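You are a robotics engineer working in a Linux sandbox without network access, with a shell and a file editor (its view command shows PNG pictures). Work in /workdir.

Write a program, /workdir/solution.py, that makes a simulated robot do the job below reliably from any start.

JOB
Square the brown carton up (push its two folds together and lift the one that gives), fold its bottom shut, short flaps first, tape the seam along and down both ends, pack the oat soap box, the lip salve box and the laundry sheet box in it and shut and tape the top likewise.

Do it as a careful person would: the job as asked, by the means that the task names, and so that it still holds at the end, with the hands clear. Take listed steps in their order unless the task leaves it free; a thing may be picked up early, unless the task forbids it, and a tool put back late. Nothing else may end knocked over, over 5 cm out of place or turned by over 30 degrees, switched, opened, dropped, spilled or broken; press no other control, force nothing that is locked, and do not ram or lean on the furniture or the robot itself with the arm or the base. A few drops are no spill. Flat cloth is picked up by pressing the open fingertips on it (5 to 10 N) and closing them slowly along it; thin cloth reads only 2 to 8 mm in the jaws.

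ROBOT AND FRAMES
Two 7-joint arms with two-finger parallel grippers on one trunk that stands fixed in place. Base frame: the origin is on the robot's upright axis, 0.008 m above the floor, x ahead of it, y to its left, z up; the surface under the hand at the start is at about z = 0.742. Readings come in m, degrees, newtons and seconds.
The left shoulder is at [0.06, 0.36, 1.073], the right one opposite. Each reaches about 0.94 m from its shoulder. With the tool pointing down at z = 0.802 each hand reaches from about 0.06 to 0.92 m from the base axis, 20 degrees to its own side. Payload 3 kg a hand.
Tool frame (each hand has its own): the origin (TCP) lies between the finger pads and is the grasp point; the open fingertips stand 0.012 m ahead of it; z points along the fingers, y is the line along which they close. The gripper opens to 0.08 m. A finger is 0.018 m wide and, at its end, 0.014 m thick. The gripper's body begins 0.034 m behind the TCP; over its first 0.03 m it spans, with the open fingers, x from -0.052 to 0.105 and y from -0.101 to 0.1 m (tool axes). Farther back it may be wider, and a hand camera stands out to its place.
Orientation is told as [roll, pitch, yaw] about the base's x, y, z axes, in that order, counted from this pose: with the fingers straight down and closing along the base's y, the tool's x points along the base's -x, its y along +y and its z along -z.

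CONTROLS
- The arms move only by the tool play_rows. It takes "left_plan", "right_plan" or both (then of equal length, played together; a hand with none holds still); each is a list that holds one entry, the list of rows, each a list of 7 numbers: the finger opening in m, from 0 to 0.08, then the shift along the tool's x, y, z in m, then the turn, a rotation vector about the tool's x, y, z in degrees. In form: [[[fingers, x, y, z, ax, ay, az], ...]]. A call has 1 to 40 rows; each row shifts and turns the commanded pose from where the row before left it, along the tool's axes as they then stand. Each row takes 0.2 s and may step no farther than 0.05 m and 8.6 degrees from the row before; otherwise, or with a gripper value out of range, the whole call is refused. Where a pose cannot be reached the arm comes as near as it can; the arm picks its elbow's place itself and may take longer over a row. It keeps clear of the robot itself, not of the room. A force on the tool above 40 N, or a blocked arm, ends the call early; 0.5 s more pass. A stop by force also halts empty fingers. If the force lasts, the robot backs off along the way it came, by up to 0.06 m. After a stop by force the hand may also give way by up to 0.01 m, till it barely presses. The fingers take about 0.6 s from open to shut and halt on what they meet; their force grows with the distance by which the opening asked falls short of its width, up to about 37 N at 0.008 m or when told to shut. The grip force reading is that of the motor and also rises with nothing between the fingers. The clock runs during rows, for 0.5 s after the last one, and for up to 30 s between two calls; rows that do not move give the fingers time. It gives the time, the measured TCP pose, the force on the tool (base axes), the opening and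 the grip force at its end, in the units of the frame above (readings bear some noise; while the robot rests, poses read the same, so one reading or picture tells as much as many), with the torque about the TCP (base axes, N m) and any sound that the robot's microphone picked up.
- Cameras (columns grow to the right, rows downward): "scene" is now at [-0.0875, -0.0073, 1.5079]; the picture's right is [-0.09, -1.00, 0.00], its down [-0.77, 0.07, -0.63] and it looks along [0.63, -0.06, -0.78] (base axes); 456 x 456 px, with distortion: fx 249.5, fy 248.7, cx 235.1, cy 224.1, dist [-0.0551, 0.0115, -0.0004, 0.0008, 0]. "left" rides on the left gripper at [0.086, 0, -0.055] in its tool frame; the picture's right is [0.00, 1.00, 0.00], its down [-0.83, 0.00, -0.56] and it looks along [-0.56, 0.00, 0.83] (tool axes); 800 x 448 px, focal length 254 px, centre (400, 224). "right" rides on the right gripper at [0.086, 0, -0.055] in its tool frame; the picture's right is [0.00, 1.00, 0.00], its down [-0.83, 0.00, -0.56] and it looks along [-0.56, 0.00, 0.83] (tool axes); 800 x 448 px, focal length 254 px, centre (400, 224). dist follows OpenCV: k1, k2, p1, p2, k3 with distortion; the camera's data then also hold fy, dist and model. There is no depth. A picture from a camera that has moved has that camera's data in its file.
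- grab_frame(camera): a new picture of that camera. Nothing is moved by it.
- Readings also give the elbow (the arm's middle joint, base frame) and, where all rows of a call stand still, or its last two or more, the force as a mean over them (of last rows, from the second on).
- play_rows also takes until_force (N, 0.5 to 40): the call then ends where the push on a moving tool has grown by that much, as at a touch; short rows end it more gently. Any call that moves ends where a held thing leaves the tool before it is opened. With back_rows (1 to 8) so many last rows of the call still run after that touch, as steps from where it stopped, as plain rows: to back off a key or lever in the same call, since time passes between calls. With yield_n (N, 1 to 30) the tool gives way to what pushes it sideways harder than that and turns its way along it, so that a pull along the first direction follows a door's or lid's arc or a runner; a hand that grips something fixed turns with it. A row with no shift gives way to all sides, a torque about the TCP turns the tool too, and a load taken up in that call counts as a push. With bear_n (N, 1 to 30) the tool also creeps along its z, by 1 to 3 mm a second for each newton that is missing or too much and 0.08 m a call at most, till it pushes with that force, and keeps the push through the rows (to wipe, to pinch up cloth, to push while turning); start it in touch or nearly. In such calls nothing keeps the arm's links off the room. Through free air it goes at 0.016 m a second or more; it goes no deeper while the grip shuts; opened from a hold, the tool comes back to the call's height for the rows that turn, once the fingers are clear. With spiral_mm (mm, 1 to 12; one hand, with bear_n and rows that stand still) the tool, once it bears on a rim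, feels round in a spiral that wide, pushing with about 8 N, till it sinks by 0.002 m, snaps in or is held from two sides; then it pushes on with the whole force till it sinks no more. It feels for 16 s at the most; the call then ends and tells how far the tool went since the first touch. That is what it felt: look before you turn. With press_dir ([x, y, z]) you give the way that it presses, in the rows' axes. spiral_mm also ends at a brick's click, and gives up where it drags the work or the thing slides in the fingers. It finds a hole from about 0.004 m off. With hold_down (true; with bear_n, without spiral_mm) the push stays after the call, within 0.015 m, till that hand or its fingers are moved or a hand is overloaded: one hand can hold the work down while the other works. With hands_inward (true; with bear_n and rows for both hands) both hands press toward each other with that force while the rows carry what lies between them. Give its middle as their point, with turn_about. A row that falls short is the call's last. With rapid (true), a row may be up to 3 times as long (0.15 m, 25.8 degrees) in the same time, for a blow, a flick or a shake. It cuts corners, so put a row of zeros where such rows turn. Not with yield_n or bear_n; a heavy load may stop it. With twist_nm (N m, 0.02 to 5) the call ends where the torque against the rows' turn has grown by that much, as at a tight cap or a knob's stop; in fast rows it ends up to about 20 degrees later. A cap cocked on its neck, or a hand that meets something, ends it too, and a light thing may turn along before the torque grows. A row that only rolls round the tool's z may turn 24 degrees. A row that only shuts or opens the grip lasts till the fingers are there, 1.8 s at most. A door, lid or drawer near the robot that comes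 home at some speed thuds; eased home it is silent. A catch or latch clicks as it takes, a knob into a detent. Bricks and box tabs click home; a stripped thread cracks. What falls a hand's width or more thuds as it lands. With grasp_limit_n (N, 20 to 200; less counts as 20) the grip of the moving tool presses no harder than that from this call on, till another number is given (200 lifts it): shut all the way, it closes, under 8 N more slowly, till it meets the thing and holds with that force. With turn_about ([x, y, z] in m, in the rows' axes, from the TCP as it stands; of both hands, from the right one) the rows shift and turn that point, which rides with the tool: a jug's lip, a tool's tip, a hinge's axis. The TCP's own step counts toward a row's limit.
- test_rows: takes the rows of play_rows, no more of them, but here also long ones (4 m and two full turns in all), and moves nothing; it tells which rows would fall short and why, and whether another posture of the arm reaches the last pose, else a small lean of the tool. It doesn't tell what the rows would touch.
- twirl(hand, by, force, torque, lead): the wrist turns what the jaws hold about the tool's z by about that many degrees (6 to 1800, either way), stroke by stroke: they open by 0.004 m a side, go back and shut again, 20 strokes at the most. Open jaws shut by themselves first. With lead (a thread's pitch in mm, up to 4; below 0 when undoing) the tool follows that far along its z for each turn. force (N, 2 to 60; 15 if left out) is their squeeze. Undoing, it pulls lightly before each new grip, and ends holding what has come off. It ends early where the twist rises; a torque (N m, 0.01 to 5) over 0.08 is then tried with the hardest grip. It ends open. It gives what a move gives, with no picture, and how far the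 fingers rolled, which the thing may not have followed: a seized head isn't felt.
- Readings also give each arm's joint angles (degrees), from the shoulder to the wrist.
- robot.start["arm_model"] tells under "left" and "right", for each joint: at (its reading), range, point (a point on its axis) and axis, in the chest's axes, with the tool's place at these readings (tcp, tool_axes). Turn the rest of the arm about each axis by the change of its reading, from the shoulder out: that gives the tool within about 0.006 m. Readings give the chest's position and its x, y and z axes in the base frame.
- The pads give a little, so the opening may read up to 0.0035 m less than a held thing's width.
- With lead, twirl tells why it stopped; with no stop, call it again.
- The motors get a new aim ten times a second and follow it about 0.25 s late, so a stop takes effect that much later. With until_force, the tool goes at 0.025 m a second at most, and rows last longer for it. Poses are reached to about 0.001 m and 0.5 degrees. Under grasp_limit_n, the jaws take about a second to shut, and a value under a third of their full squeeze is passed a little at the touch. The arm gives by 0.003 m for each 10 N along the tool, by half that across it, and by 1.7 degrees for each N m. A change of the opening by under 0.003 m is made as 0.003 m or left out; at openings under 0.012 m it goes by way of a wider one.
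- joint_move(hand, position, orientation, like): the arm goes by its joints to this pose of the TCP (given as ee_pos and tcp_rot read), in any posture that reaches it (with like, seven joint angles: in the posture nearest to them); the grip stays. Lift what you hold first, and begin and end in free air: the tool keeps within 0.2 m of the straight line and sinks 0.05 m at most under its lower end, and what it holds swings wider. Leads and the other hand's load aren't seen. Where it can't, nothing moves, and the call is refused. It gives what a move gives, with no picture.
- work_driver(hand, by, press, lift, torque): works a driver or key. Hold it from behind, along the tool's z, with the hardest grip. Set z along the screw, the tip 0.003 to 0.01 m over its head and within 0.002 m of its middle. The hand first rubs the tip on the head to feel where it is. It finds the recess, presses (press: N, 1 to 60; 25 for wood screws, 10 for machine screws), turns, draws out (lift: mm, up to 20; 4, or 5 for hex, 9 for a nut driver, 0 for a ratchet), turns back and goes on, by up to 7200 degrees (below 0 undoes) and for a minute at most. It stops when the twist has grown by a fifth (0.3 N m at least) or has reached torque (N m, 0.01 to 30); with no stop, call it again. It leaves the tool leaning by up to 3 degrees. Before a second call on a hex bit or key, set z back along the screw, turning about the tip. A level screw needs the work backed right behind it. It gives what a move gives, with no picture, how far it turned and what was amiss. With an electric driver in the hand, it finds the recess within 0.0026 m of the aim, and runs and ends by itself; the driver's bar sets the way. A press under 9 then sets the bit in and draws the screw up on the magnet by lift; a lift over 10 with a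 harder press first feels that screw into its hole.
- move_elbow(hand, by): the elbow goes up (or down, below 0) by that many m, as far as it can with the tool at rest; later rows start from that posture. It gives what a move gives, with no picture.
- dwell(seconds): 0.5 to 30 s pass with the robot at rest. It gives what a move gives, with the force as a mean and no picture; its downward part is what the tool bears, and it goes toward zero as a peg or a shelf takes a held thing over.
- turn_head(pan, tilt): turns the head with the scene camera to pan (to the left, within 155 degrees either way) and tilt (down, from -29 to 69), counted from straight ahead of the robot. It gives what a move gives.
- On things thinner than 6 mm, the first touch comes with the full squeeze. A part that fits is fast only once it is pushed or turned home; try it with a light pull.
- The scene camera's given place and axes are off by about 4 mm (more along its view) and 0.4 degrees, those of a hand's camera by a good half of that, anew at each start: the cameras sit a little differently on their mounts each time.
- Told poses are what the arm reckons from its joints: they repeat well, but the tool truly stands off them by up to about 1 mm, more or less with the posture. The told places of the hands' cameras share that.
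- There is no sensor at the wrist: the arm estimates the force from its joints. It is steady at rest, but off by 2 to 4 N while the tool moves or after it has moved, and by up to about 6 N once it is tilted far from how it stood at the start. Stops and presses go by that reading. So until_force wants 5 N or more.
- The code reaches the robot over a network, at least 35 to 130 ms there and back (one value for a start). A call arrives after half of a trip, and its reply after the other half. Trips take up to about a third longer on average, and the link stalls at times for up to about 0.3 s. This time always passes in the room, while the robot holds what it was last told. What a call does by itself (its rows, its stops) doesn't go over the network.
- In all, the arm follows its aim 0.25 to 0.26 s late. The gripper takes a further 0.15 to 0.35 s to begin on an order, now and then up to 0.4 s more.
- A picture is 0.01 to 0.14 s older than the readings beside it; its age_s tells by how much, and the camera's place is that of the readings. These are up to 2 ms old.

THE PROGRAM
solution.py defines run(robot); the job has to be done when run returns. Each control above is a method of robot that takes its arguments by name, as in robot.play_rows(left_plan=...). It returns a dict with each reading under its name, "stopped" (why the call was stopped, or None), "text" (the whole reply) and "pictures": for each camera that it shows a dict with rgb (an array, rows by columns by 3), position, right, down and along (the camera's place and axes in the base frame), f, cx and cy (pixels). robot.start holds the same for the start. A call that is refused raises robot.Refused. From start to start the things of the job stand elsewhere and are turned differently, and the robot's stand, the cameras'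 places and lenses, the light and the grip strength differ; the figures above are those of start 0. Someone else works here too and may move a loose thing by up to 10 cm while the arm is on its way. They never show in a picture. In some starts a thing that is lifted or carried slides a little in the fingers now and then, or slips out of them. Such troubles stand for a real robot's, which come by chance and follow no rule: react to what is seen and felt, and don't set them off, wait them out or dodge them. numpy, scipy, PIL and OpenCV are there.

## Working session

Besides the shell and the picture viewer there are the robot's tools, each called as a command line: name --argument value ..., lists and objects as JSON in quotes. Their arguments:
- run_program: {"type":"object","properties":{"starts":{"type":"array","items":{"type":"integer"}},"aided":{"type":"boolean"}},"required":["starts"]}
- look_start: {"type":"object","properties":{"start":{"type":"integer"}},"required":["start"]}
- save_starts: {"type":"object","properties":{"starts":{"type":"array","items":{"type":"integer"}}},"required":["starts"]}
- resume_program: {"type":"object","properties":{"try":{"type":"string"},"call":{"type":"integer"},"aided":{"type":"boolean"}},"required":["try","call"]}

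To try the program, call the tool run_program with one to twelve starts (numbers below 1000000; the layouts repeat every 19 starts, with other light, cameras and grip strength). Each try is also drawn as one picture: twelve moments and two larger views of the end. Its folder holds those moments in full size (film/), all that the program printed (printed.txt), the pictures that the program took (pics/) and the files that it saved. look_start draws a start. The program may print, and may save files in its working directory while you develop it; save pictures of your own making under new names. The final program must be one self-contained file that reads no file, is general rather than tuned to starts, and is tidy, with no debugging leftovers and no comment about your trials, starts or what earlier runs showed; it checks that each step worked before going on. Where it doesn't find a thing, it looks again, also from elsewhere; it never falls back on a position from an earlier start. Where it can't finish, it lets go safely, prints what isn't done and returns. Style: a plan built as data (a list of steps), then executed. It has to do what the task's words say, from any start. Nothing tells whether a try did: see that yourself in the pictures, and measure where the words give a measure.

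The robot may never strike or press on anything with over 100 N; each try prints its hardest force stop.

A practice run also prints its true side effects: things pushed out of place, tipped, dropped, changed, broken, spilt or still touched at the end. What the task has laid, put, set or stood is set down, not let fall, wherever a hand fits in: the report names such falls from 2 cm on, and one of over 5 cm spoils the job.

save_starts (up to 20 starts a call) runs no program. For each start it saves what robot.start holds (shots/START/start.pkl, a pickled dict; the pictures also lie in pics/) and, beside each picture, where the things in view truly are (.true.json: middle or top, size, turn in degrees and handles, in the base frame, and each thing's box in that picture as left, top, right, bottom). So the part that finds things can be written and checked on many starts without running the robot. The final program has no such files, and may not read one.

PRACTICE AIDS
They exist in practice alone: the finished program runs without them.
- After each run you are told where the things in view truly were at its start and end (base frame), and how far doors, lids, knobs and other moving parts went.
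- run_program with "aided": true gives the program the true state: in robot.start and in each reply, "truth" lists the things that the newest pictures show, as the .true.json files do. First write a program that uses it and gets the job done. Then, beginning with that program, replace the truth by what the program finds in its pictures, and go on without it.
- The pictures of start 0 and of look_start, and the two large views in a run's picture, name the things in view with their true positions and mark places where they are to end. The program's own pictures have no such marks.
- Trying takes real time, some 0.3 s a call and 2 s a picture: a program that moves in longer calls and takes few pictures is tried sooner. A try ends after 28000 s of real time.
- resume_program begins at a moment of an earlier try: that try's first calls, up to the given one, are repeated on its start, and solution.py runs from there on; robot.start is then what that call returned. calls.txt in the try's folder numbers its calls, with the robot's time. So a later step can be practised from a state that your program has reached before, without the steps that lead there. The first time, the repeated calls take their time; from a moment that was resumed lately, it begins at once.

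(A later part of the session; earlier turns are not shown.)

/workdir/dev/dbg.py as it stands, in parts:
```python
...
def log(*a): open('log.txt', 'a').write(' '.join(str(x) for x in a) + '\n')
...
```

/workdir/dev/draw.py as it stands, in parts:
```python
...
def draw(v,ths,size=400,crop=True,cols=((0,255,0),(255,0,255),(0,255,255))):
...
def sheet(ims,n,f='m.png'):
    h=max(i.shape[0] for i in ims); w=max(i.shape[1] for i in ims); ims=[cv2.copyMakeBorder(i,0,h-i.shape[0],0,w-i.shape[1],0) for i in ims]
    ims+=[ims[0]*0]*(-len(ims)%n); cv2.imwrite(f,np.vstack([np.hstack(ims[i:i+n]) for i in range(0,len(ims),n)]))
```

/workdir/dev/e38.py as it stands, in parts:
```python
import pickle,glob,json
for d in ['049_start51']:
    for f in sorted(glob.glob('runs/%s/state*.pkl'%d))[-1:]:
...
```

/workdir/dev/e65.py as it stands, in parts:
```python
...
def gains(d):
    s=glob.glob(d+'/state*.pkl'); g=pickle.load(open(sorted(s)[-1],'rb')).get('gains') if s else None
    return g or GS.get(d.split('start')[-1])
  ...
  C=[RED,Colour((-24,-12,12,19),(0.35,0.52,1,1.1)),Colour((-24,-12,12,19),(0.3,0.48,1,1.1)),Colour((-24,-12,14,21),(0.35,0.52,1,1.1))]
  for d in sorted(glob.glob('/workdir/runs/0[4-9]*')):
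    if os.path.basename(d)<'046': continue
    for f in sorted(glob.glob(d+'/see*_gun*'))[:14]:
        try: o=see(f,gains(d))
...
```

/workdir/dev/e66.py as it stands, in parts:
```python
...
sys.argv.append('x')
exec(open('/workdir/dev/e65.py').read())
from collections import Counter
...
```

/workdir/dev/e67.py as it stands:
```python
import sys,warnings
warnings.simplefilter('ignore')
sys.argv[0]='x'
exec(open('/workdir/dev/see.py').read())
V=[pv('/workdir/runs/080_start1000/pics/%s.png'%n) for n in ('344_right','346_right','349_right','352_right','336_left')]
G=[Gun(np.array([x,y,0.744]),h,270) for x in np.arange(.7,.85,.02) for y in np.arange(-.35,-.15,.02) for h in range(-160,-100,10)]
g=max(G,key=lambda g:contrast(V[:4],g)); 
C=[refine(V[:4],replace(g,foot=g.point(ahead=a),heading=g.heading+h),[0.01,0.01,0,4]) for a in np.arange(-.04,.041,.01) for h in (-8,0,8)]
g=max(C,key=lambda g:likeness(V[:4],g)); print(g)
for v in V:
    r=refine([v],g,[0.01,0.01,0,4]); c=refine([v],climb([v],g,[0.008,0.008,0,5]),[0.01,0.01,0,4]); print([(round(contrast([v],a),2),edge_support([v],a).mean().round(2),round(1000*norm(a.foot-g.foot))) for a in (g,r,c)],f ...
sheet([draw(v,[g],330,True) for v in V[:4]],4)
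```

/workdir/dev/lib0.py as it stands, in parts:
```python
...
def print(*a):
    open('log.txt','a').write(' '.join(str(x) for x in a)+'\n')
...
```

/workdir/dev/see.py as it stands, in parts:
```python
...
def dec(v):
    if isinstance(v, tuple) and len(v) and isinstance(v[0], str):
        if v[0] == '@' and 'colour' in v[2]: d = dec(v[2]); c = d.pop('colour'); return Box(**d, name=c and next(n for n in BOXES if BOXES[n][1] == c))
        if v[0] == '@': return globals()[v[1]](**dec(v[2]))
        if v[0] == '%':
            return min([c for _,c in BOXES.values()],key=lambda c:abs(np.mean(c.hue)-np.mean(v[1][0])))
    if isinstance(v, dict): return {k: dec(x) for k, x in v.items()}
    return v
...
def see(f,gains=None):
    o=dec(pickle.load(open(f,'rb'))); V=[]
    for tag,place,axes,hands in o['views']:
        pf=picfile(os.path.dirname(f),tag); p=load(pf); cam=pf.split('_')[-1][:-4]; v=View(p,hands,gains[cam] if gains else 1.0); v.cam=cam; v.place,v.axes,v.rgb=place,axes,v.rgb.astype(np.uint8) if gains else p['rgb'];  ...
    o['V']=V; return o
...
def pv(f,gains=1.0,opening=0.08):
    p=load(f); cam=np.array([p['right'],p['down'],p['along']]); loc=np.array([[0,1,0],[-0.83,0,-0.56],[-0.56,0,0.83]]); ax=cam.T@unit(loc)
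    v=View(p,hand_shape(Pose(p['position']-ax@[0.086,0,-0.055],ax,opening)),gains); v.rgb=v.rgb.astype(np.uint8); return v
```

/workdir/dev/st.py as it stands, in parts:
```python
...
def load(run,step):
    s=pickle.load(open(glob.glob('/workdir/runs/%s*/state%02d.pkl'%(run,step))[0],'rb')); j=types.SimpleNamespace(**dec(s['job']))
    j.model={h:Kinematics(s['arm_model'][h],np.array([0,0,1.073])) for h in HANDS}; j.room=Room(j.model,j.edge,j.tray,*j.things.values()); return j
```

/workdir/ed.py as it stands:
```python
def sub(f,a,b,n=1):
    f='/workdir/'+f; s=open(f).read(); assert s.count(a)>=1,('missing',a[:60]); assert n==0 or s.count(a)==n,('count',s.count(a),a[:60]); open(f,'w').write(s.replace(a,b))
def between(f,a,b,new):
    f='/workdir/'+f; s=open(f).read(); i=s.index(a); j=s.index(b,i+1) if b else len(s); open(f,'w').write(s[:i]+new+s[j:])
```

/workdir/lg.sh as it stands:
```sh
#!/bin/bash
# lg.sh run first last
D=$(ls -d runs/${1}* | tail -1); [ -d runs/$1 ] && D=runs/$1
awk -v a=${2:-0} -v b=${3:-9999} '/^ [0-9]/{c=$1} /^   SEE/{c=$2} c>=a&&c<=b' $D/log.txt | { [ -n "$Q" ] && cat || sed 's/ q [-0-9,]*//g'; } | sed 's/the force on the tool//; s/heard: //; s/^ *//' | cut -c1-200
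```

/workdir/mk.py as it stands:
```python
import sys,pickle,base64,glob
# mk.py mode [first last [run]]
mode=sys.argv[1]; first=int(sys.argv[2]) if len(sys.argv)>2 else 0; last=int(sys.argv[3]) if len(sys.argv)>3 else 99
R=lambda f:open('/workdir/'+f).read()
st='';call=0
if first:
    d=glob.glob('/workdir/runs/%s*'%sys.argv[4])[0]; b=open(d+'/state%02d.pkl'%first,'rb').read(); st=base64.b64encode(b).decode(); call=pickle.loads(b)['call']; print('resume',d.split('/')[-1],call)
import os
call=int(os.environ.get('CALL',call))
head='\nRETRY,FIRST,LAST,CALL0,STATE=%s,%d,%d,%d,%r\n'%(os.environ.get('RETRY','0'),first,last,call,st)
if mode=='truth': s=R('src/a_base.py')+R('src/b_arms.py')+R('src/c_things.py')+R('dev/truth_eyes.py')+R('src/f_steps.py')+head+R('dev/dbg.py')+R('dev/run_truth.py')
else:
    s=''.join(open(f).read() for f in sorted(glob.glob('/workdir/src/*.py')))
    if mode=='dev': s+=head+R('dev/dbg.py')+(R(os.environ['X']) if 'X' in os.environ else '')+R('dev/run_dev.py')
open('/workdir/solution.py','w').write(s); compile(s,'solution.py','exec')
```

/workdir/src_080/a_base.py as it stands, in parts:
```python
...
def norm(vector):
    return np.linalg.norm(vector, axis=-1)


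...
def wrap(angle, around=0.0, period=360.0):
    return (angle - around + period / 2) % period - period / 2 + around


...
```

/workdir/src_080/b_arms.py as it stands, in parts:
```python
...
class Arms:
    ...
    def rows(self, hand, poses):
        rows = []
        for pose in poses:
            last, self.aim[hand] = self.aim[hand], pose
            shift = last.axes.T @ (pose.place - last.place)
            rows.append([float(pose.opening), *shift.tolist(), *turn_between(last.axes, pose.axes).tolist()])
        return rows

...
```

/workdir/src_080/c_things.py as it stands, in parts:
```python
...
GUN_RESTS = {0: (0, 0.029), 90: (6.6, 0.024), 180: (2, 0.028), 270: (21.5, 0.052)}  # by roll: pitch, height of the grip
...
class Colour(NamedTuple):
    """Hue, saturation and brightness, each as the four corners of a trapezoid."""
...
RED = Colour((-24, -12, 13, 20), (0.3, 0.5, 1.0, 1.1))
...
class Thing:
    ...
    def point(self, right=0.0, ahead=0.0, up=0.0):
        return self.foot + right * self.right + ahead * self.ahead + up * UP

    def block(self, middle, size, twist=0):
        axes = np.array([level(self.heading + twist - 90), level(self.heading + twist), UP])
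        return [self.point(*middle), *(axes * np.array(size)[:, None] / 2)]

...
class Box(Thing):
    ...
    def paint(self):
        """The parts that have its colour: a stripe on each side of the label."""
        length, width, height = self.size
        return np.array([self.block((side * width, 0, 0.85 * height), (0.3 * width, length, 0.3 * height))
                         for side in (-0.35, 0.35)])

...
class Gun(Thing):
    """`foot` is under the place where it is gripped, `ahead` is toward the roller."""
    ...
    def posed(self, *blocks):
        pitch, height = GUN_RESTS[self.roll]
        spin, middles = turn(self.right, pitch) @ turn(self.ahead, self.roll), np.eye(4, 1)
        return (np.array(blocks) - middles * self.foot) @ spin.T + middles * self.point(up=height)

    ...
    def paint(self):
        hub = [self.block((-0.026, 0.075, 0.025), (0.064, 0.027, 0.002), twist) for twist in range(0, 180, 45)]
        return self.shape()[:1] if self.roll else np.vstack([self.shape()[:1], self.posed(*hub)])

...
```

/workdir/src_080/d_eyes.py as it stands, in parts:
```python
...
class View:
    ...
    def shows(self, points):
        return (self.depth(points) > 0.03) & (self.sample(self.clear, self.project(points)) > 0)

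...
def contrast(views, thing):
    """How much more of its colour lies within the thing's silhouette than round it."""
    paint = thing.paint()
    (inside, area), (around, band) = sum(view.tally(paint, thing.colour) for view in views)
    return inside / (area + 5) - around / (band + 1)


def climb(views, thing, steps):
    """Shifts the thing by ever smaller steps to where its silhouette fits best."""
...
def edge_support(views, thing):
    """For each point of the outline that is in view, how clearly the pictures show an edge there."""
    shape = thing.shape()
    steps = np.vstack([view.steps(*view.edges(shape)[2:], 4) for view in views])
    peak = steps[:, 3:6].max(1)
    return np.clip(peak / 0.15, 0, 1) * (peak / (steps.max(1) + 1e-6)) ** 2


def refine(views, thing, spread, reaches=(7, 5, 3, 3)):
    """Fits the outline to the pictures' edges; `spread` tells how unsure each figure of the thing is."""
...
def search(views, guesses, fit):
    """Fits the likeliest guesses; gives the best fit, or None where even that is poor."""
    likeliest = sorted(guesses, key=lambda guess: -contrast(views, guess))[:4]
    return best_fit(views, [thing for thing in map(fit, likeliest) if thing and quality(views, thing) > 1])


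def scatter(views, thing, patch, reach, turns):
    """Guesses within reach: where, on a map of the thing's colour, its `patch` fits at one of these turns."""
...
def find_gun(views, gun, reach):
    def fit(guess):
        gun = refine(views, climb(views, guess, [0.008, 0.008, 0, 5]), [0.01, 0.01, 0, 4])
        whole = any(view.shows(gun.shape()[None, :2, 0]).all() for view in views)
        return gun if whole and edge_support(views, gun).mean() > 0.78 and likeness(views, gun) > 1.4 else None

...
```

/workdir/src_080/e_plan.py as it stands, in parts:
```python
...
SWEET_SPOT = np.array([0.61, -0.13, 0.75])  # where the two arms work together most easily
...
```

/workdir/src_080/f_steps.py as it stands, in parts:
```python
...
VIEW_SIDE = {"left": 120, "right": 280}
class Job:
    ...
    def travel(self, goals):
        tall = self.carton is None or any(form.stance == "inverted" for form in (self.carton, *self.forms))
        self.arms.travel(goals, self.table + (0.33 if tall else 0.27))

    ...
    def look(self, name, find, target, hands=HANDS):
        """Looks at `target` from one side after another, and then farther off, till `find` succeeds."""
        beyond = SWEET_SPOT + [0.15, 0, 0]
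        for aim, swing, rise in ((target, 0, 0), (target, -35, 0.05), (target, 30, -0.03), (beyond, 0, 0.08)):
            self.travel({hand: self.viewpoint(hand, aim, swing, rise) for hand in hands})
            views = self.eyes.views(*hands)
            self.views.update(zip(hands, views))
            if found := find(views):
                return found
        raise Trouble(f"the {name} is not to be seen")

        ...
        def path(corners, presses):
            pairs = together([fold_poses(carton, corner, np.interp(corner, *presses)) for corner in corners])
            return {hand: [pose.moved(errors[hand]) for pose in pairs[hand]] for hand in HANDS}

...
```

View /workdir/m.png

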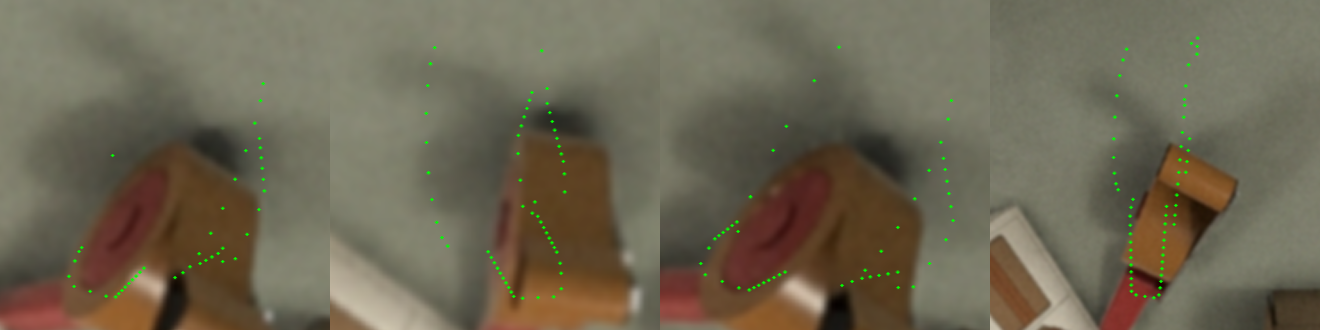

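```bash
cd /workdir; export OMP_NUM_THREADS=1; python3 - <<'E'
from ed import *
between('dev/e67.py','G=[Gun','for v in V:','''G=[Gun(np.array([x,y,0.744]),h,270) for x in np.arange(.7,.87,.01) for y in np.arange(-.35,-.15,.01) for h in range(-160,-100,8)]
G=sorted(G,key=lambda g:-sum(contrast([v],g) for v in V))[:30]
g=max((refine(V[:4],g,[0.01,0.01,0,4]) for g in G),key=lambda g:edge_support(V[:4],g).mean()); print(g)
''')
E
python3 dev/e67.py | sed 's/np.float[0-9]*//g'
```

```text
Gun(foot=array([ 0.859, -0.131,  0.744]), heading=(-126.99980755226974), roll=270)
[((0.34), (0.85), 0), ((0.33), (0.85), 3), ((0.41), (0.63), 25)] None
[((0.24), (0.85), 0), ((0.24), (0.88), 2), ((0.24), (0.88), 4)] None
[((0.39), (0.9), 0), ((0.38), (0.87), 3), ((0.38), (0.89), 3)] None
[((0.75), (0.69), 0), ((0.67), (0.79), 7), ((0.75), (0.68), 1)] None
[((0.4), (0.57), 0), ((0.45), (0.74), 8), ((0.45), (0.74), 9)] None
```

View /workdir/m.png

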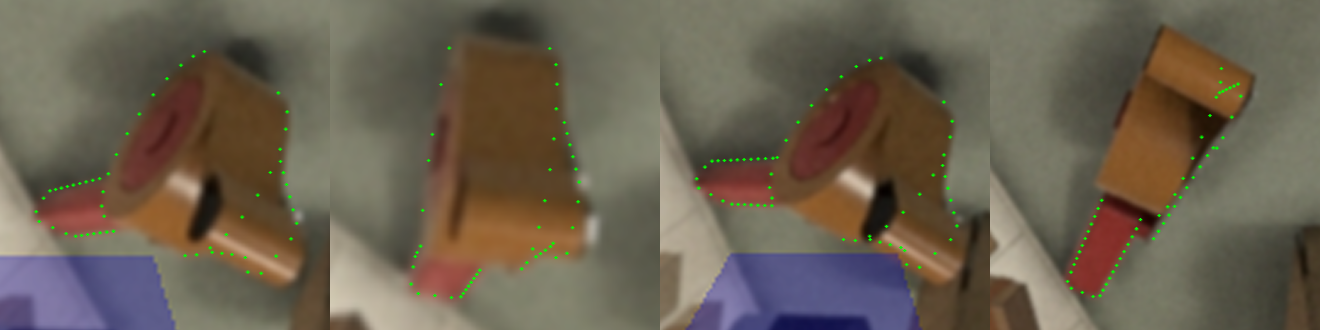

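```bash
cd /workdir; export OMP_NUM_THREADS=1; cat > dev/gunset.py <<'E'
import sys
ARGS=sys.argv[1:]; sys.argv.append('x')
exec(open('/workdir/dev/e65.py').read())
from collections import Counter
def gunset(every=8):
    n=0
    for x in ('344_right','346_right','349_right','352_right','336_left','341_right'):
        yield '1000/'+x,[pv('/workdir/runs/080_start1000/pics/%s.png'%x)],Gun(np.array([.859,-.131,.744]),-127,270),Gun(np.array([.67,-.41,.744]),7)
    for d in sorted(glob.glob('/workdir/runs/0[4-9]*'))[::-1]:
        b=os.path.basename(d)
        if b<'046' or b[:3]=='054': continue
        last=[]
        for f in sorted(glob.glob(d+'/see*_gun*'))[:12]:
            o=pickle.load(open(f,'rb')); t=dec(o['true'])
            if not t: continue
            if b=='049_start51' and f[-16:]>'see150': t=replace(t,roll=90)
            n+=1
            if t.roll==0 and o['found'] and n%every: continue
            key=np.r_[o['views'][0][1],t.foot]
            if any(norm(key-k)<0.02 for k in last): continue
            last.append(key)
            try: o=see(f,gains(d))
            except Exception: continue
            yield f[14:],o['V'],t,o['guess']
def evaluate(every=8,verbose=True):
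    cnt=Counter(); E=[]
    for name,V,t,guess in gunset(every):
        r=find_gun(V,guess,0.6); whole=bool(V[0].shows(t.shape()[None,:2,0]).all())
        k='none' if not r else 'ok' if r.roll==t.roll and norm((r.foot-t.foot)[:2])<(0.011 if t.roll else 0.006) and abs(wrap(r.heading-t.heading))<4 else 'BAD'
        cnt[t.roll,whole,k]+=1
        if k=='ok' and t.roll==0: E.append([1000*(r.foot-t.foot)@t.ahead,1000*(r.foot-t.foot)@t.right,wrap(r.heading-t.heading)])
        if k=='BAD': print('BAD',name,t.roll,r.roll,(1000*(r.foot-t.foot)).round(),round(wrap(r.heading-t.heading)),round(contrast(V,r),2),edge_support(V,r).mean().round(2))
        if k=='none' and whole and verbose: r=refine(V,t,[0.01,0.01,0,4]); print('  none',name,t.roll,round(contrast(V,r),2),edge_support(V,r).mean().round(2))
    print(sorted(cnt.items())); print(np.mean(E,0),np.std(E,0))
E
cat > dev/e68.py <<'E'
exec(open('/workdir/dev/gunset.py').read())
old=Gun.shape; oldpaint=Gun.paint
def shape(self):
    front=[self.block((0.033,0.179,0),(0.024,0.011,0.048),tw) for tw in range(0,180,45)]+[self.block((-0.0176,0.1524,0),(0.002,0.112,0.048),-50)]
    s=old(self); return np.vstack([s[:7],self.posed(*front),s[7:]])
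ALL=Colour((-24,-12,38,46),(0.35,0.55,1,1.1)); rows=[]; ims=[]
for name,V,t,guess in gunset():
    if not V[0].shows(t.shape()[None,:2,0]).all(): continue
    Gun.shape,Gun.paint,Gun.colour=old,oldpaint,RED
    r=refine(V,t,[0.01,0.01,0,4]); a=[contrast(V,r),edge_support(V,r).mean()]
    Gun.shape,Gun.paint,Gun.colour=shape,lambda s:s.shape()[:12],ALL
    r=refine(V,t,[0.01,0.01,0,4]); rows.append((t.roll,*a,contrast(V,r),edge_support(V,r).mean())); ims.append((rows[-1][3]+rows[-1][4],draw(V[0],[r],260,True)))
A=np.array(rows)
for roll in GUN_RESTS: print(roll,(A[:,0]==roll).sum(),np.percentile(A[A[:,0]==roll][:,1:],[0,10,50],0).T.round(2).tolist())
sheet([i for _,i in sorted(ims,key=lambda x:x[0])[:12]],6)
E
time python3 dev/e68.py
```

```text
0 44 [[0.65, 0.76, 0.87], [0.75, 0.92, 0.95], [0.41, 0.6, 0.78], [0.69, 0.81, 0.84]]
90 14 [[0.82, 0.83, 0.89], [0.8, 0.83, 0.88], [0.77, 0.81, 0.89], [0.73, 0.82, 0.86]]
180 23 [[0.61, 0.67, 0.84], [0.72, 0.84, 0.9], [0.33, 0.35, 0.45], [0.66, 0.79, 0.83]]
270 26 [[0.24, 0.42, 0.78], [0.72, 0.75, 0.87], [0.4, 0.5, 0.73], [0.7, 0.73, 0.8]]
real	0m8.466s
user	0m8.098s
sys	0m0.282s
```

View /workdir/m.png

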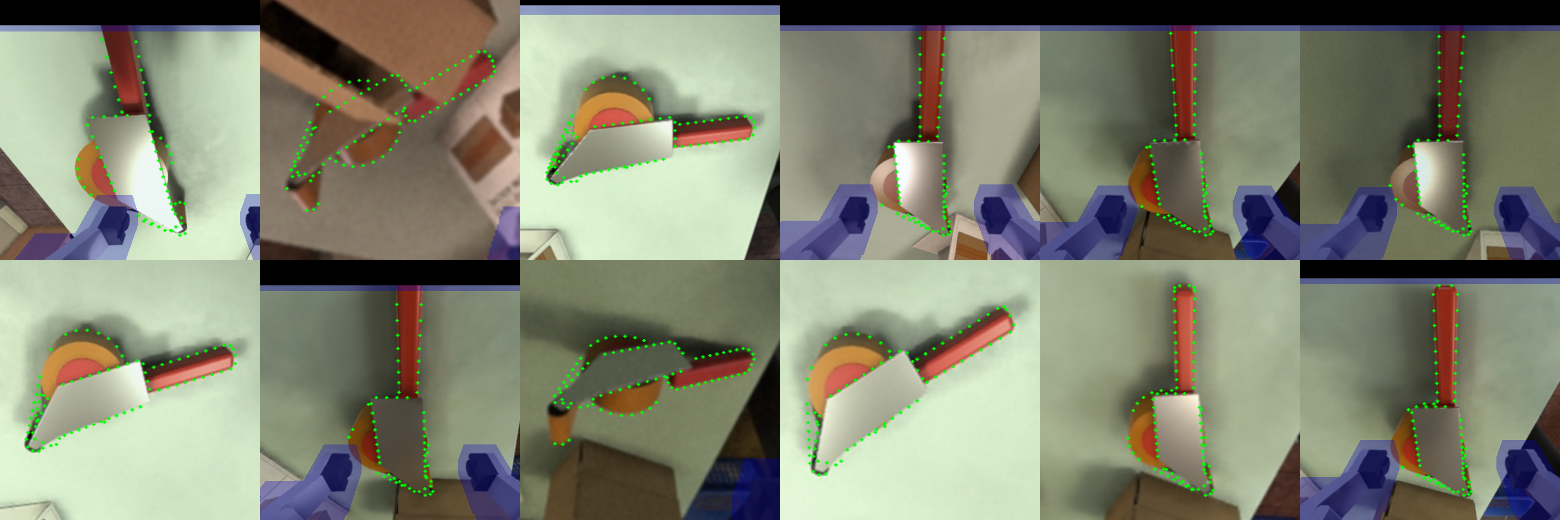

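```bash
cd /workdir; export OMP_NUM_THREADS=1; cat > dev/e69.py <<'E'
exec(open('/workdir/dev/gunset.py').read())
out=[]
for name,V,t,gun in gunset(16):
    C=[]
    for roll in GUN_RESTS:
        form=replace(gun,roll=roll)
        for first in (-90,90):
            for rank,g in enumerate(sorted(scatter(V,form,form.paint(),0.6,range(first,first+180,8)),key=lambda g:-contrast(V,g))[:4]):
                if contrast(V,g)<0.1: continue
                c=climb(V,g,[0.008,0.008,0,5])
                for a in (0,0.015,-0.015,0.03):
                    r=refine(V,replace(c,foot=c.point(ahead=a)),[0.01,0.01,0,4]); s=edge_support(V,r)
                    if not V[0].shows(r.shape()[None,:2,0]).all() or not len(s): continue
                    ok=r.roll==t.roll and norm((r.foot-t.foot)[:2])<0.012 and abs(wrap(r.heading-t.heading))<5
                    C.append((ok,a,contrast(V,r),s.mean(),len(s),roll,norm((r.foot-t.foot)[:2]),wrap(r.heading-t.heading),rank))
    out.append((name,t.roll,bool(V[0].shows(t.shape()[None,:2,0]).all()),np.array(C,float).reshape(-1,9)))
pickle.dump(out,open('/workdir/dev/guncands.pkl','wb'))
E
time python3 dev/e69.py; cat > dev/e70.py <<'E'
import pickle,numpy as np
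np.set_printoptions(precision=2,suppress=True)
O=pickle.load(open('/workdir/dev/guncands.pkl','rb'))
for starts in ((0,),(0,0.015),(0,0.015,-0.015),(0,0.015,0.03),(0,0.015,-0.015,0.03)):
  for e,l in ((.78,1.4),(.78,1.3),(.78,1.2),(.74,1.4),(.72,1.38),(.74,1.2)):
    res=[]
    for n,roll,whole,C in O:
        C=C[np.isin(C[:,1],starts)]; C=C[(C[:,3]>e)&(C[:,2]+C[:,3]*C[:,4]/(C[:,4]+2)>l)]
        b=C[np.argmax(C[:,2]+C[:,3])] if len(C) else None
        res.append('ok' if b is not None and b[0] else 'near' if b is not None and b[5]==roll and b[6]<0.04 and abs(b[7])<15 else 'BAD' if b is not None else 'none' if whole else '-')
        if res[-1]=='BAD' and len(starts)==4 and (e,l)==(.74,1.2): print(n,roll,whole,b)
    print(starts,e,l,[res.count(k) for k in ('ok','near','none','BAD')])
E
python3 dev/e70.py
```

```text
(0,) 0.78 1.4 [74, 0, 17, 0]
(0,) 0.78 1.3 [74, 0, 17, 0]
(0,) 0.78 1.2 [74, 0, 16, 1]
(0,) 0.74 1.4 [77, 0, 14, 0]
(0,) 0.72 1.38 [81, 0, 10, 0]
(0,) 0.74 1.2 [77, 0, 13, 1]
(0, 0.015) 0.78 1.4 [74, 0, 17, 0]
(0, 0.015) 0.78 1.3 [74, 0, 17, 0]
(0, 0.015) 0.78 1.2 [74, 0, 16, 1]
(0, 0.015) 0.74 1.4 [78, 0, 13, 0]
(0, 0.015) 0.72 1.38 [82, 0, 9, 0]
(0, 0.015) 0.74 1.2 [79, 0, 11, 1]
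(0, 0.015, -0.015) 0.78 1.4 [74, 0, 17, 0]
(0, 0.015, -0.015) 0.78 1.3 [74, 0, 17, 0]
(0, 0.015, -0.015) 0.78 1.2 [74, 0, 15, 2]
(0, 0.015, -0.015) 0.74 1.4 [78, 1, 13, 0]
(0, 0.015, -0.015) 0.72 1.38 [82, 1, 9, 0]
(0, 0.015, -0.015) 0.74 1.2 [79, 1, 10, 2]
(0, 0.015, 0.03) 0.78 1.4 [74, 0, 17, 0]
(0, 0.015, 0.03) 0.78 1.3 [74, 0, 17, 0]
(0, 0.015, 0.03) 0.78 1.2 [74, 0, 16, 1]
(0, 0.015, 0.03) 0.74 1.4 [78, 0, 13, 0]
(0, 0.015, 0.03) 0.72 1.38 [82, 0, 9, 0]
(0, 0.015, 0.03) 0.74 1.2 [79, 0, 11, 1]
(0, 0.015, -0.015, 0.03) 0.78 1.4 [74, 0, 17, 0]
(0, 0.015, -0.015, 0.03) 0.78 1.3 [74, 0, 17, 0]
(0, 0.015, -0.015, 0.03) 0.78 1.2 [74, 0, 15, 2]
(0, 0.015, -0.015, 0.03) 0.74 1.4 [78, 1, 13, 0]
(0, 0.015, -0.015, 0.03) 0.72 1.38 [82, 1, 9, 0]
1000/344_right 270 True [   0.     -0.01    0.42    0.82   47.      0.      0.02 -171.95    0.  ]
1000/349_right 270 True [   0.      0.      0.44    0.85   45.      0.      0.01 -160.63    0.  ]
(0, 0.015, -0.015, 0.03) 0.74 1.2 [79, 1, 10, 2]
real	4m42.685s
user	4m40.889s
sys	0m0.391s
```

```bash
cd /workdir; python3 - <<'E'
from ed import *
sub('src/d_eyes.py','edge_support(views, gun).mean() > 0.78','edge_support(views, gun).mean() > 0.72')
between('src/f_steps.py','''        """Looks at `target` from one''','''            self.travel({hand: self.viewpoint''','''        """Looks from one side after another, at `target` and then at the table's middle, till `find` succeeds."""
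        sides = [(0, 0), (-35, 0.05), (30, -0.03)]
        if len(hands) == 1:  # a single hand has room on the robot's side, too
            sides.append((0.8 * (180 - VIEW_SIDE[hands[0]]), 0.03))
        for aim, (swing, rise) in product((target, SWEET_SPOT + [0.15, 0, 0.08]), sides):
''')
E
d=runs/080_start1003; ls $d/pics/*.png | xargs -n1 basename | sort -n | sed -n 36,75p | tr '\n' ' '; grep -v "play_rows\|dwell" $d/calls.txt | awk '$1>125&&$1<420{printf "%s:%s ",$1,substr($4,1,1)}'
```

```text
141_right.png 145_left.png 146_right.png 149_left.png 150_right.png 153_right.png 248_left.png 249_right.png 257_left.png 258_right.png 263_left.png 264_right.png 266_left.png 267_right.png 271_right.png 275_right.png 367_left.png 368_right.png 375_left.png 376_right.png 382_left.png 383_right.png 385_left.png 386_right.png 389_right.png 393_right.png 483_left.png 484_right.png 491_left.png 492_right.png 497_left.png 498_right.png 500_left.png 501_right.png 505_right.png 509_right.png 520_left.png 521_right.png 525_right.png 536_left.png 205:j 210:j 211:j 213:g 214:g 217:j 218:j 219:j 220:j 221:g 222:g 223:j 224:j 225:j 227:g 228:g 230:g 231:g 232:j 234:g 236:j 238:g 317:j 322:j 323:j 325:g 326:g 329:j 330:j 331:j 332:j 333:g 334:g 335:j 336:j 337:j 339:g 340:g 342:g 343:g 344:j 346:g 348:j 350:g 
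```

```bash
cd /workdir; d=runs/080_start1003/pics; python3 - <<'E'
import cv2,numpy as np
d='/workdir/runs/080_start1003/pics/'
I=[cv2.resize(cv2.imread(d+n+'.png')[::-1,::-1][150:430,260:540],None,fx=1.4,fy=1.4,interpolation=cv2.INTER_CUBIC) if 0 else cv2.resize(cv2.imread(d+n+'.png')[20:300,260:540][::-1,::-1],None,fx=1.4,fy=1.4,interpolation=cv2.INTER_CUBIC) for n in ('248_left','249_right','367_left','368_right')]
cv2.imwrite('/workdir/m.png',np.hstack(I))
E
sed -n 128,206p runs/080_start1003/calls.txt | awk '{printf "%s ",substr($4,1,1)}'; echo; sed -n 240,318p runs/080_start1003/calls.txt | awk '{printf "%s ",substr($4,1,1)}'
```

```text
p p p p p p p p p p p p p d p d p d p p d p d p d p p p p p p d p d p d p d p d p d p d p d p d p p p p p p p p p p d p p d p p d p p p p p p p p p p p p j p 
p p p p p p p p p p p p p p d p d p d p p d p d p d p p p p p p d p d p d p d p d p d p d p d p d p p p p p p p p p d p p d p p d p p p p p p p p p p p p j p 
```

View /workdir/m.png

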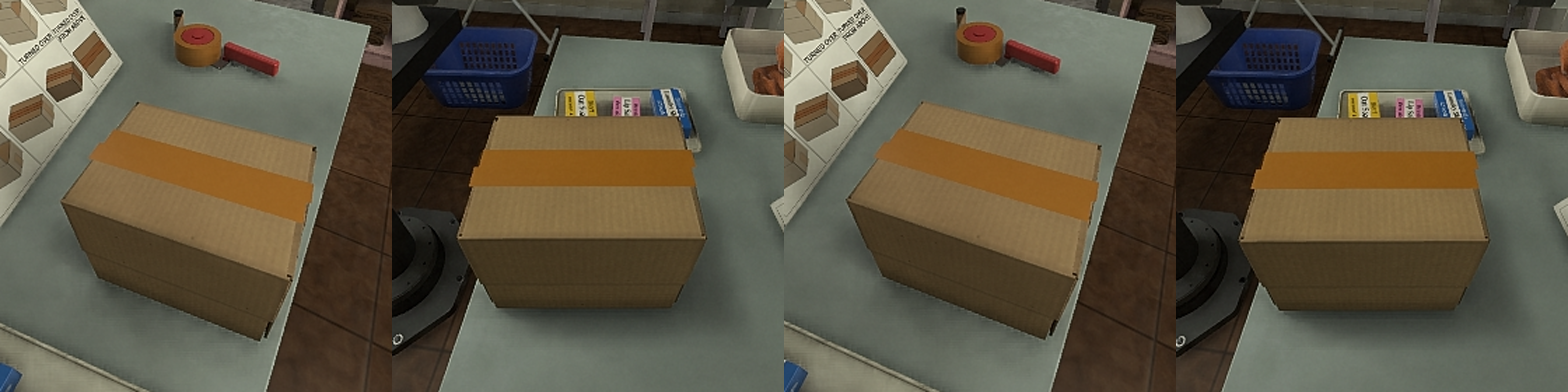

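```bash
cd /workdir; export OMP_NUM_THREADS=1; RETRY=0 python3 mk.py dev 0 13; python3 dev/mock.py 2
```

```text
2 t646 STOPPED 
```

run_program --starts '[1003,1009]' --aided true

```text
start 1003: the program ran to its end; ended at 410 s after 213 calls; force stops 0; side effects: none; picture: runs/081_start1003/film.png
truly, at the start (base frame, m): brown carton middle [0.691, -0.191, 0.76], turned -99.0 degrees; oat soap box middle [0.608, 0.09, 0.778], turned -75.0 degrees; brown carton inside top [0.647, -0.184, 0.836], turned -99.0 degrees; lip salve box middle [0.69, 0.105, 0.773], turned -84.0 degrees; laundry sheet box middle [0.769, 0.12, 0.777], turned -77.0 degrees; brown carton back bottom flap middle [0.581, -0.325, 0.769], turned to 0.0 degrees (shut 90.0, open 0.0); brown carton back wall middle [0.668, -0.339, 0.769], turned to 178.0 degrees (shut 90.0, open 0.0); brown carton front bottom flap middle [0.604, -0.177, 0.76], turned to 0.0 degrees (shut 90.0, open 0.0); brown carton left bottom flap middle [0.613, -0.143, 0.766], turned to 0.0 degrees (shut 90.0, open 0.0); toiletries tray middle [0.686, 0.105, 0.763], turned -79.0 degrees; brown carton back top flap middle [0.756, -0.352, 0.769], turned to 0.0 degrees (shut 90.0, open 0.0); brown carton left wall middle [0.697, -0.156, 0.766], turned to 2.0 degrees (shut 90.0, open 0.0); brown carton front top flap middle [0.779, -0.204, 0.76], turned to 0.0 degrees (shut 90.0, open 0.0); brown carton left top flap middle [0.781, -0.169, 0.766], turned to 0.0 degrees (shut 90.0, open 0.0)
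truly, at the end (base frame, m): brown carton middle [0.676, -0.226, 0.884], turned 11.0 degrees; oat soap box middle [0.608, 0.09, 0.778], turned -75.0 degrees; brown carton inside top [0.661, -0.15, 0.929], turned 11.0 degrees; lip salve box middle [0.69, 0.105, 0.773], turned -84.0 degrees; laundry sheet box middle [0.769, 0.12, 0.777], turned -77.0 degrees; brown carton back bottom flap middle [0.659, -0.112, 0.935], turned to 90.2 degrees (shut 90.0, open 0.0); brown carton front bottom flap middle [0.669, -0.188, 0.935], turned to 90.3 degrees (shut 90.0, open 0.0); brown carton left bottom flap middle [0.592, -0.165, 0.931], turned to 90.0 degrees (shut 90.0, open 0.0); brown carton right bottom flap middle [0.736, -0.135, 0.931], turned to 90.0 degrees (shut 90.0, open 0.0); brown carton back wall middle [0.652, -0.074, 0.884], turned to 92.0 degrees (shut 90.0, open 0.0); brown carton left wall middle [0.554, -0.17, 0.884], turned to 88.0 degrees (shut 90.0, open 0.0); brown carton right wall middle [0.774, -0.129, 0.884], turned to 88.0 degrees (shut 90.0, open 0.0); brown carton front top flap middle [0.676, -0.225, 0.796], turned to 1.0 degrees (shut 90.0, open 0.0); brown carton back top flap middle [0.652, -0.075, 0.796], turned to 0.8 degrees (shut 90.0, open 0.0); brown carton left top flap middle [0.554, -0.17, 0.8], turned to 0.1 degrees (shut 90.0, open 0.0)
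truly, parts that move: brown carton back bottom flap turns from 90 (shut) to 0 (open) degrees: 0 at the start, -1.5 to 90.3 on the way, 90.2 at the end; brown carton back wall turns from 90 (shut) to 0 (open) degrees: 178 at the start, 46.5 to 178 on the way, 92 at the end; brown carton front bottom flap turns from 90 (shut) to 0 (open) degrees: 0 at the start, -1.5 to 90.4 on the way, 90.3 at the end; brown carton left bottom flap turns from 90 (shut) to 0 (open) degrees: 0 at the start, 0 to 143 on the way, 90 at the end; brown carton back top flap turns from 90 (shut) to 0 (open) degrees: 0 at the start, 0 to 0.8 on the way, 0.8 at the end; brown carton left wall turns from 90 (shut) to 0 (open) degrees: 2 at the start, 2 to 133.5 on the way, 88 at the end; brown carton front top flap turns from 90 (shut) to 0 (open) degrees: 0 at the start, 0 to 1 on the way, 1 at the end; brown carton left top flap turns from 90 (shut) to 0 (open) degrees: 0 at the start, 0 to 0.1 on the way, 0.1 at the end

start 1009: the program ran to its end; ended at 754 s after 357 calls; force stops 0; side effects: none; picture: runs/081_start1009/film.png
truly, at the start (base frame, m): brown carton middle [0.562, -0.277, 0.759], turned -85.0 degrees; oat soap box middle [0.535, 0.166, 0.777], turned -148.0 degrees; brown carton inside top [0.517, -0.281, 0.836], turned -85.0 degrees; lip salve box middle [0.575, 0.092, 0.772], turned -157.0 degrees; laundry sheet box middle [0.613, 0.022, 0.776], turned -150.0 degrees; brown carton front bottom flap middle [0.473, -0.285, 0.759], turned to 0.0 degrees (shut 90.0, open 0.0); brown carton left bottom flap middle [0.474, -0.249, 0.766], turned to 0.0 degrees (shut 90.0, open 0.0); brown carton back bottom flap middle [0.486, -0.434, 0.768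], turned to 0.0 degrees (shut 90.0, open 0.0); toiletries tray middle [0.573, 0.096, 0.762], turned -152.0 degrees; brown carton left wall middle [0.559, -0.242, 0.766], turned to 2.0 degrees (shut 90.0, open 0.0); brown carton back wall middle [0.575, -0.426, 0.768], turned to 178.0 degrees (shut 90.0, open 0.0); brown carton left top flap middle [0.643, -0.234, 0.766], turned to 0.0 degrees (shut 90.0, open 0.0); brown carton front top flap middle [0.65, -0.269, 0.759], turned to 0.0 degrees (shut 90.0, open 0.0); brown carton back top flap middle [0.663, -0.418, 0.768], turned to 0.0 degrees (shut 90.0, open 0.0); red tape gun middle [0.594, -0.64, 0.786], turned 9.0 degrees
truly, at the end (base frame, m): brown carton middle [0.535, -0.288, 0.81], turned 148.0 degrees; oat soap box middle [0.576, -0.22, 0.777], turned -121.0 degrees; laundry sheet box middle [0.572, -0.224, 0.83], turned -122.0 degrees; brown carton front top flap middle [0.534, -0.29, 0.899], turned to -3.8 degrees (shut 90.0, open 0.0); brown carton back top flap middle [0.614, -0.151, 0.898], turned to -6.0 degrees (shut 90.0, open 0.0); brown carton right top flap middle [0.511, -0.182, 0.86], turned to 85.5 degrees (shut 90.0, open 0.0); brown carton left top flap middle [0.636, -0.261, 0.857], turned to 89.4 degrees (shut 90.0, open 0.0); brown carton right wall middle [0.478, -0.163, 0.81], turned to 88.1 degrees (shut 90.0, open 0.0); brown carton left wall middle [0.669, -0.28, 0.81], turned to 88.1 degrees (shut 90.0, open 0.0); brown carton back wall middle [0.612, -0.155, 0.81], turned to 91.9 degrees (shut 90.0, open 0.0); brown carton right bottom flap middle [0.511, -0.182, 0.763], turned to 89.7 degrees (shut 90.0, open 0.0); brown carton left bottom flap middle [0.636, -0.261, 0.763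], turned to 89.7 degrees (shut 90.0, open 0.0); brown carton back bottom flap middle [0.592, -0.187, 0.759], turned to 90.0 degrees (shut 90.0, open 0.0); carton leaflet middle [0.885, -0.277, 0.89], turned -103.0 degrees; toiletries tray middle [0.573, 0.096, 0.762], turned -152.0 degrees
truly, parts that move: brown carton front bottom flap turns from 90 (shut) to 0 (open) degrees: 0 at the start, -0.3 to 90.3 on the way, 90 at the end; brown carton left bottom flap turns from 90 (shut) to 0 (open) degrees: 0 at the start, 0 to 144 on the way, 89.7 at the end; brown carton back bottom flap turns from 90 (shut) to 0 (open) degrees: 0 at the start, -1 to 90.3 on the way, 90 at the end; brown carton left wall turns from 90 (shut) to 0 (open) degrees: 2 at the start, 2 to 134 on the way, 88.1 at the end; brown carton back wall turns from 90 (shut) to 0 (open) degrees: 178 at the start, 46 to 178 on the way, 91.9 at the end; brown carton left top flap turns from 90 (shut) to 0 (open) degrees: 0 at the start, 0 to 147.3 on the way, 89.4 at the end; brown carton front top flap turns from 90 (shut) to 0 (open) degrees: 0 at the start, -101.3 to 25.1 on the way, -3.8 at the end; brown carton back top flap turns from 90 (shut) to 0 (open) degrees: 0 at the start, -101.7 to 25.1 on the way, -6 at the end
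```

```bash
cd /workdir; ./lg.sh 081_start1003 126 213 | sed 's/| l [^|]*|//' | grep -v "^1[5-7][0-9] " | cut -c1-110 | awk '{k=$4 $5; if (k!=p || /rip|snap/) print; p=k}'; grep "CHOSE" runs/081_start1003/log.txt | tail -2; grep "CHOSE\|STEP 1[0-3]\|r0.25.*upr" runs/081_start1009/log.txt | tail -22 | cut -c1-95
```

```text
126 t277  r 811,-579,788 F 1,2,2 w60.1
128 t280  r 810,-579,887 F 2,0,-3 w22.0
129 t284  r 773,-284,1121 F 3,0,-4 w22.0
130 t290  r 800,-127,1074 F 5,-0,-4 w22.0
131 t291  r 787,-130,1074 F 6,1,-4 w22.0
132 t292  r 787,-131,1075 F 6,2,-4 w22.0
133 t293  r 785,-131,1074 F 8,2,-4 w22.0
134 t294  r 784,-132,1075 F 8,2,-4 w22.0
135 t294  r 783,-131,1074 F 8,1,-4 w22.3
136 t295  r 780,-132,1074 F 9,2,-4 w22.3
138 t297  r 778,-132,1075 F 9,2,-4 w22.7
139 t298  r 776,-132,1075 F 9,2,-4 w22.7
140 t298  r 775,-132,1075 F 9,2,-4 w22.7
142 t301  r 775,-132,1093 F 7,0,-6 w23.0
144 t303  r 775,-132,1112 F 6,0,-6 w23.0
145 t304 | l 590,-164,952 F -0,-0,17 w68.8
NOTE pressed 0,0,0
146 t308  r 769,-133,1137 F 6,1,-5 w22.0
147 t308  r 767,-133,1135 F 5,1,10 w22.0 rip
149 t311  r 748,-135,1134 F 6,2,7 w22.0 rip
pressed 1,1,1
180 t365  r 394,-198,1020 F 1,0,-3 w23.0
181 t366  r 395,-197,1020 F -0,-0,-3 w23.0
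182 t366  r 397,-197,1020 F -0,0,-4 w23.8
183 t367  r 399,-197,1027 F -0,0,-5 w23.8
184 t368  r 400,-196,1027 F -1,-0,-4 w24.1 rip
185 t369 | l 658,-92,951 F -2,2,16 w79.9
186 t370  r 400,-197,1012 F 1,-1,-2 w24.1
187 t371  r 401,-196,1012 F -1,-1,-3 w24.5 rip
188 t372 | l 658,-92,951 F -2,2,16 w79.9
pressed 1,1,1
189 t374  r 436,-190,1038 F 2,1,-5 w24.1
190 t375  r 446,-189,1044 F 3,-1,-4 w24.1
191 t376  r 457,-187,1051 F 2,0,-4 w24.1
192 t377  r 467,-185,1057 F 2,-1,-5 w23.8
193 t378  r 478,-183,1062 F 0,-1,-4 w23.4
194 t379  r 489,-182,1067 F -4,-0,0 w23.8
195 t380  r 452,-188,1066 F 4,1,-4 w22.3
196 t381  r 462,-247,1067 F 3,2,-4 w22.3
197 t383  r 462,-247,1170 F 4,1,-5 w22.3 snap
198 t384 | l 657,-91,993 F 0,0,1 w79.9
199 t386 | l 637,26,993 F 2,-0,2 w79.9
200 t387 | l 637,26,1089 F 2,-1,1 w79.9
201 t389 | l 440,270,1119 F 1,-0,2 w79.9
202 t396 | r 811,-579,839 F 1,0,-2 w22.0
203 t398 | r 812,-579,806 F 2,1,-1 w22.0 stopped in row 12 (right hand):  changed by as much as was asked; the
204 t400 | r 811,-579,806 F 1,1,0 w59.8
205 t402  r 754,-562,1089 F 1,1,0 w59.8
206 t405 | r 690,-283,1204 F 3,-1,-0 w59.8
207 t408 | l 600,-35,1204 F 1,0,2 w79.9
208 t409  r 690,-283,1204 F 2,1,-1 w79.9
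SEE 210 carton r0.25 true (664,-150,758) 100.5 inv c88.0 f90,90,90,90 err 0,1,1/-0.1 c0 f0,0,-0,-0 q0.81,0.93
TROUBLE 8 #210 tape the tape does not hold all along
STOPPED
   CHOSE [[69.03, 0.0], [100.0, 0.0]] m13#8 4s
   CHOSE [] m12#4 0s
   CHOSE [] m23#4 0s
   CHOSE [[68.69, 0.0], [100.0, -0.08]] m9#7 15s
   CHOSE [[99.94, -0.04], [80.0, 0.0]] m23#2 1s
   SEE 228 carton r0.25 true (590,-301,757) 79.8 upr c91.9 f0,0,1,1 err 1,0,1/-0.6 c1 f0,-0,-1,
STEP 10 pack the oat soap box call 228 t465
   CHOSE [] m15#11 1s
   SEE 242 carton r0.25 true (590,-301,757) 79.3 upr c91.9 f0,0,-59,-59 err 0,-0,1/-0.2 c1 f0,-
   SEE 263 carton r0.25 true (590,-301,757) 79.6 upr c91.9 f0,0,-59,-59 err 0,-0,1/-0.4 c1 f0,-
STEP 11 pack the lip salve box call 263 t539
   CHOSE [] m15#11 1s
   SEE 283 carton r0.25 true (590,-301,757) 79.6 upr c91.9 f0,0,-59,-59 err 1,-0,1/-0.4 c1 f0,-
STEP 12 pack the laundry sheet box call 283 t577
   CHOSE [] m15#11 1s
   SEE 303 carton r0.25 true (590,-301,757) 79.6 upr c91.9 f0,0,-59,-59 err 1,-0,1/-0.4 c1 f0,-
STEP 13 fold the top's short flaps call 303 t616
   CHOSE [[79.17, 0.08], [60.0, -0.08]] m11#1 7s
   SEE 317 carton r0.25 true (589,-301,757) 79.0 upr c91.9 f0,0,6,6 err 1,-0,1/-0.7 c1 f0,-0,2,
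   CHOSE [[100.0, 0.08], [60, 0]] m10#0 15s
   SEE 330 carton r0.25 true (576,-222,757) 60.2 upr c91.9 f0,0,6,6 err 1,0,1/-0.8 c1 f0,-0,2,1
   SEE 344 carton r0.25 true (576,-221,757) 59.8 upr c91.9 f0,0,-6,-6 err 2,-0,1/-0.5 c1 f0,-0,
   SEE 357 carton r0.25 true (574,-221,757) 58.4 upr c91.9 f86,89,-4,-6 err 1,0,1/-1.0 c1 f-1,-
   SEE 357 carton r0.25 true (574,-221,757) 58.4 upr c91.9 f86,89,-4,-6 err 1,0,1/-1.0 c1 f-1,-
```

```bash
cd /workdir; cat > dev/e71.py <<'E'
import glob,re,numpy as np,sys
for d in sorted(sum((glob.glob('/workdir/runs/'+a+'*') for a in sys.argv[1:]),[])):
    try: L=open(d+'/log.txt').read().split('\n')
    except Exception: continue
    P=[i for i,l in enumerate(L) if 'pressed' in l]
    for i in [a for a,b in zip(P,P[1:]) if L[a].count(',')==2 and L[b].count(',')==2 and b-a<25]:
        R=[]
        for l in L[i-1:i-40:-1]:
            m=re.search(r'\| r (\S+) .*?F (\S+) .*?w([\d.]+)',l)
            if not m or '| l' in l: continue
            p=np.array(eval(m[1])); 
            if R and np.linalg.norm(p-R[0][0])>40: break
            R.insert(0,(p,np.array(eval(m[2])),float(m[3]),'rip' in l))
        u=(R[0][0]-R[-1][0])*[1,1,0]; u=u/np.linalg.norm(u)
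        print(d[-12:].replace('_start',':'),'w%.1f'%R[0][2],' '.join('%.0f:%.0f%s%s'%((R[0][0]-p)@u-8,(f-R[0][1])@u,'+'*int(round((w-R[0][2])/.35)),'R' if r else '') for p,f,w,r in R[1:]))
E
python3 dev/e71.py 076 077 078 081; grep -n "SEE.*carton" runs/081_start1003/log.txt | tail -3 | cut -c1-130; grep -o "finger_force.*" dev/dbg.py | head -2
```

```text
076:106 w80.0 
076:106 w80.0 
076:108 w60.0 nan:nan+++++++++++++++++++++++++++++++++++++++++++++++++++++++++
076:108 w80.1 
076:120 w80.0 
076:120 w80.0 
076:127 w60.0 nan:nan+++++++++++++++++++++++++++++++++++++++++++++++++++++++++
076:127 w60.0 -7:0+++++++++++++++++++++++++++++++++++++++++++++++++++++++++
076:129 w80.0 
076:129 w80.0 
076:132 w80.0 
076:132 w79.6 
077:111 w80.0 
077:111 w79.6 
077:130 w79.4 
077:130 w79.7 
077:133 w80.0 
077:134 w79.9 
077:134 w79.9 
077:135 w80.0 
077:135 w79.7 
077:136 w80.0 
077:136 w80.0 
077:137 w80.0 
077:137 w80.0 
077:138 w79.7 
077:138 w80.0 
078:133 w80.0 
078:140 w80.0 
078:140 w79.6 
078:141 w80.0 
078:141 w80.0 
078:142 w80.0 
078:142 w80.0 
078:143 w79.9 
078:143 w79.9 
078:145 w80.1 
078:145 w80.1 
078:147 w80.0 
078:147 w80.0 
078:150 w79.6 
078:150 w79.8 
81:1003 w79.9 
81:1009 w80.0 
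132:   SEE 122 carton r0.05 true (664,-151,758) 99.9 inv c88.2 f90,90,90,90 err 4,-0,1/-0.1 c-0 f0,0,0,0 q0.73,0.95
223:   SEE 210 carton r0.25 true (664,-150,758) 100.5 inv c88.0 f90,90,90,90 err 0,1,1/-0.1 c0 f0,0,-0,-0 q0.81,0.93
224:   SEE 210 carton r0.25 true (664,-150,758) 100.5 inv c88.0 f90,90,90,90 err 0,1,1/-0.2 c0 f-3,-2,-45,-46 q0.78,0.75/workdir/dev/e71.py:14: RuntimeWarning: invalid value encountered in divide
  u=(R[0][0]-R[-1][0])*[1,1,0]; u=u/np.linalg.norm(u)
```

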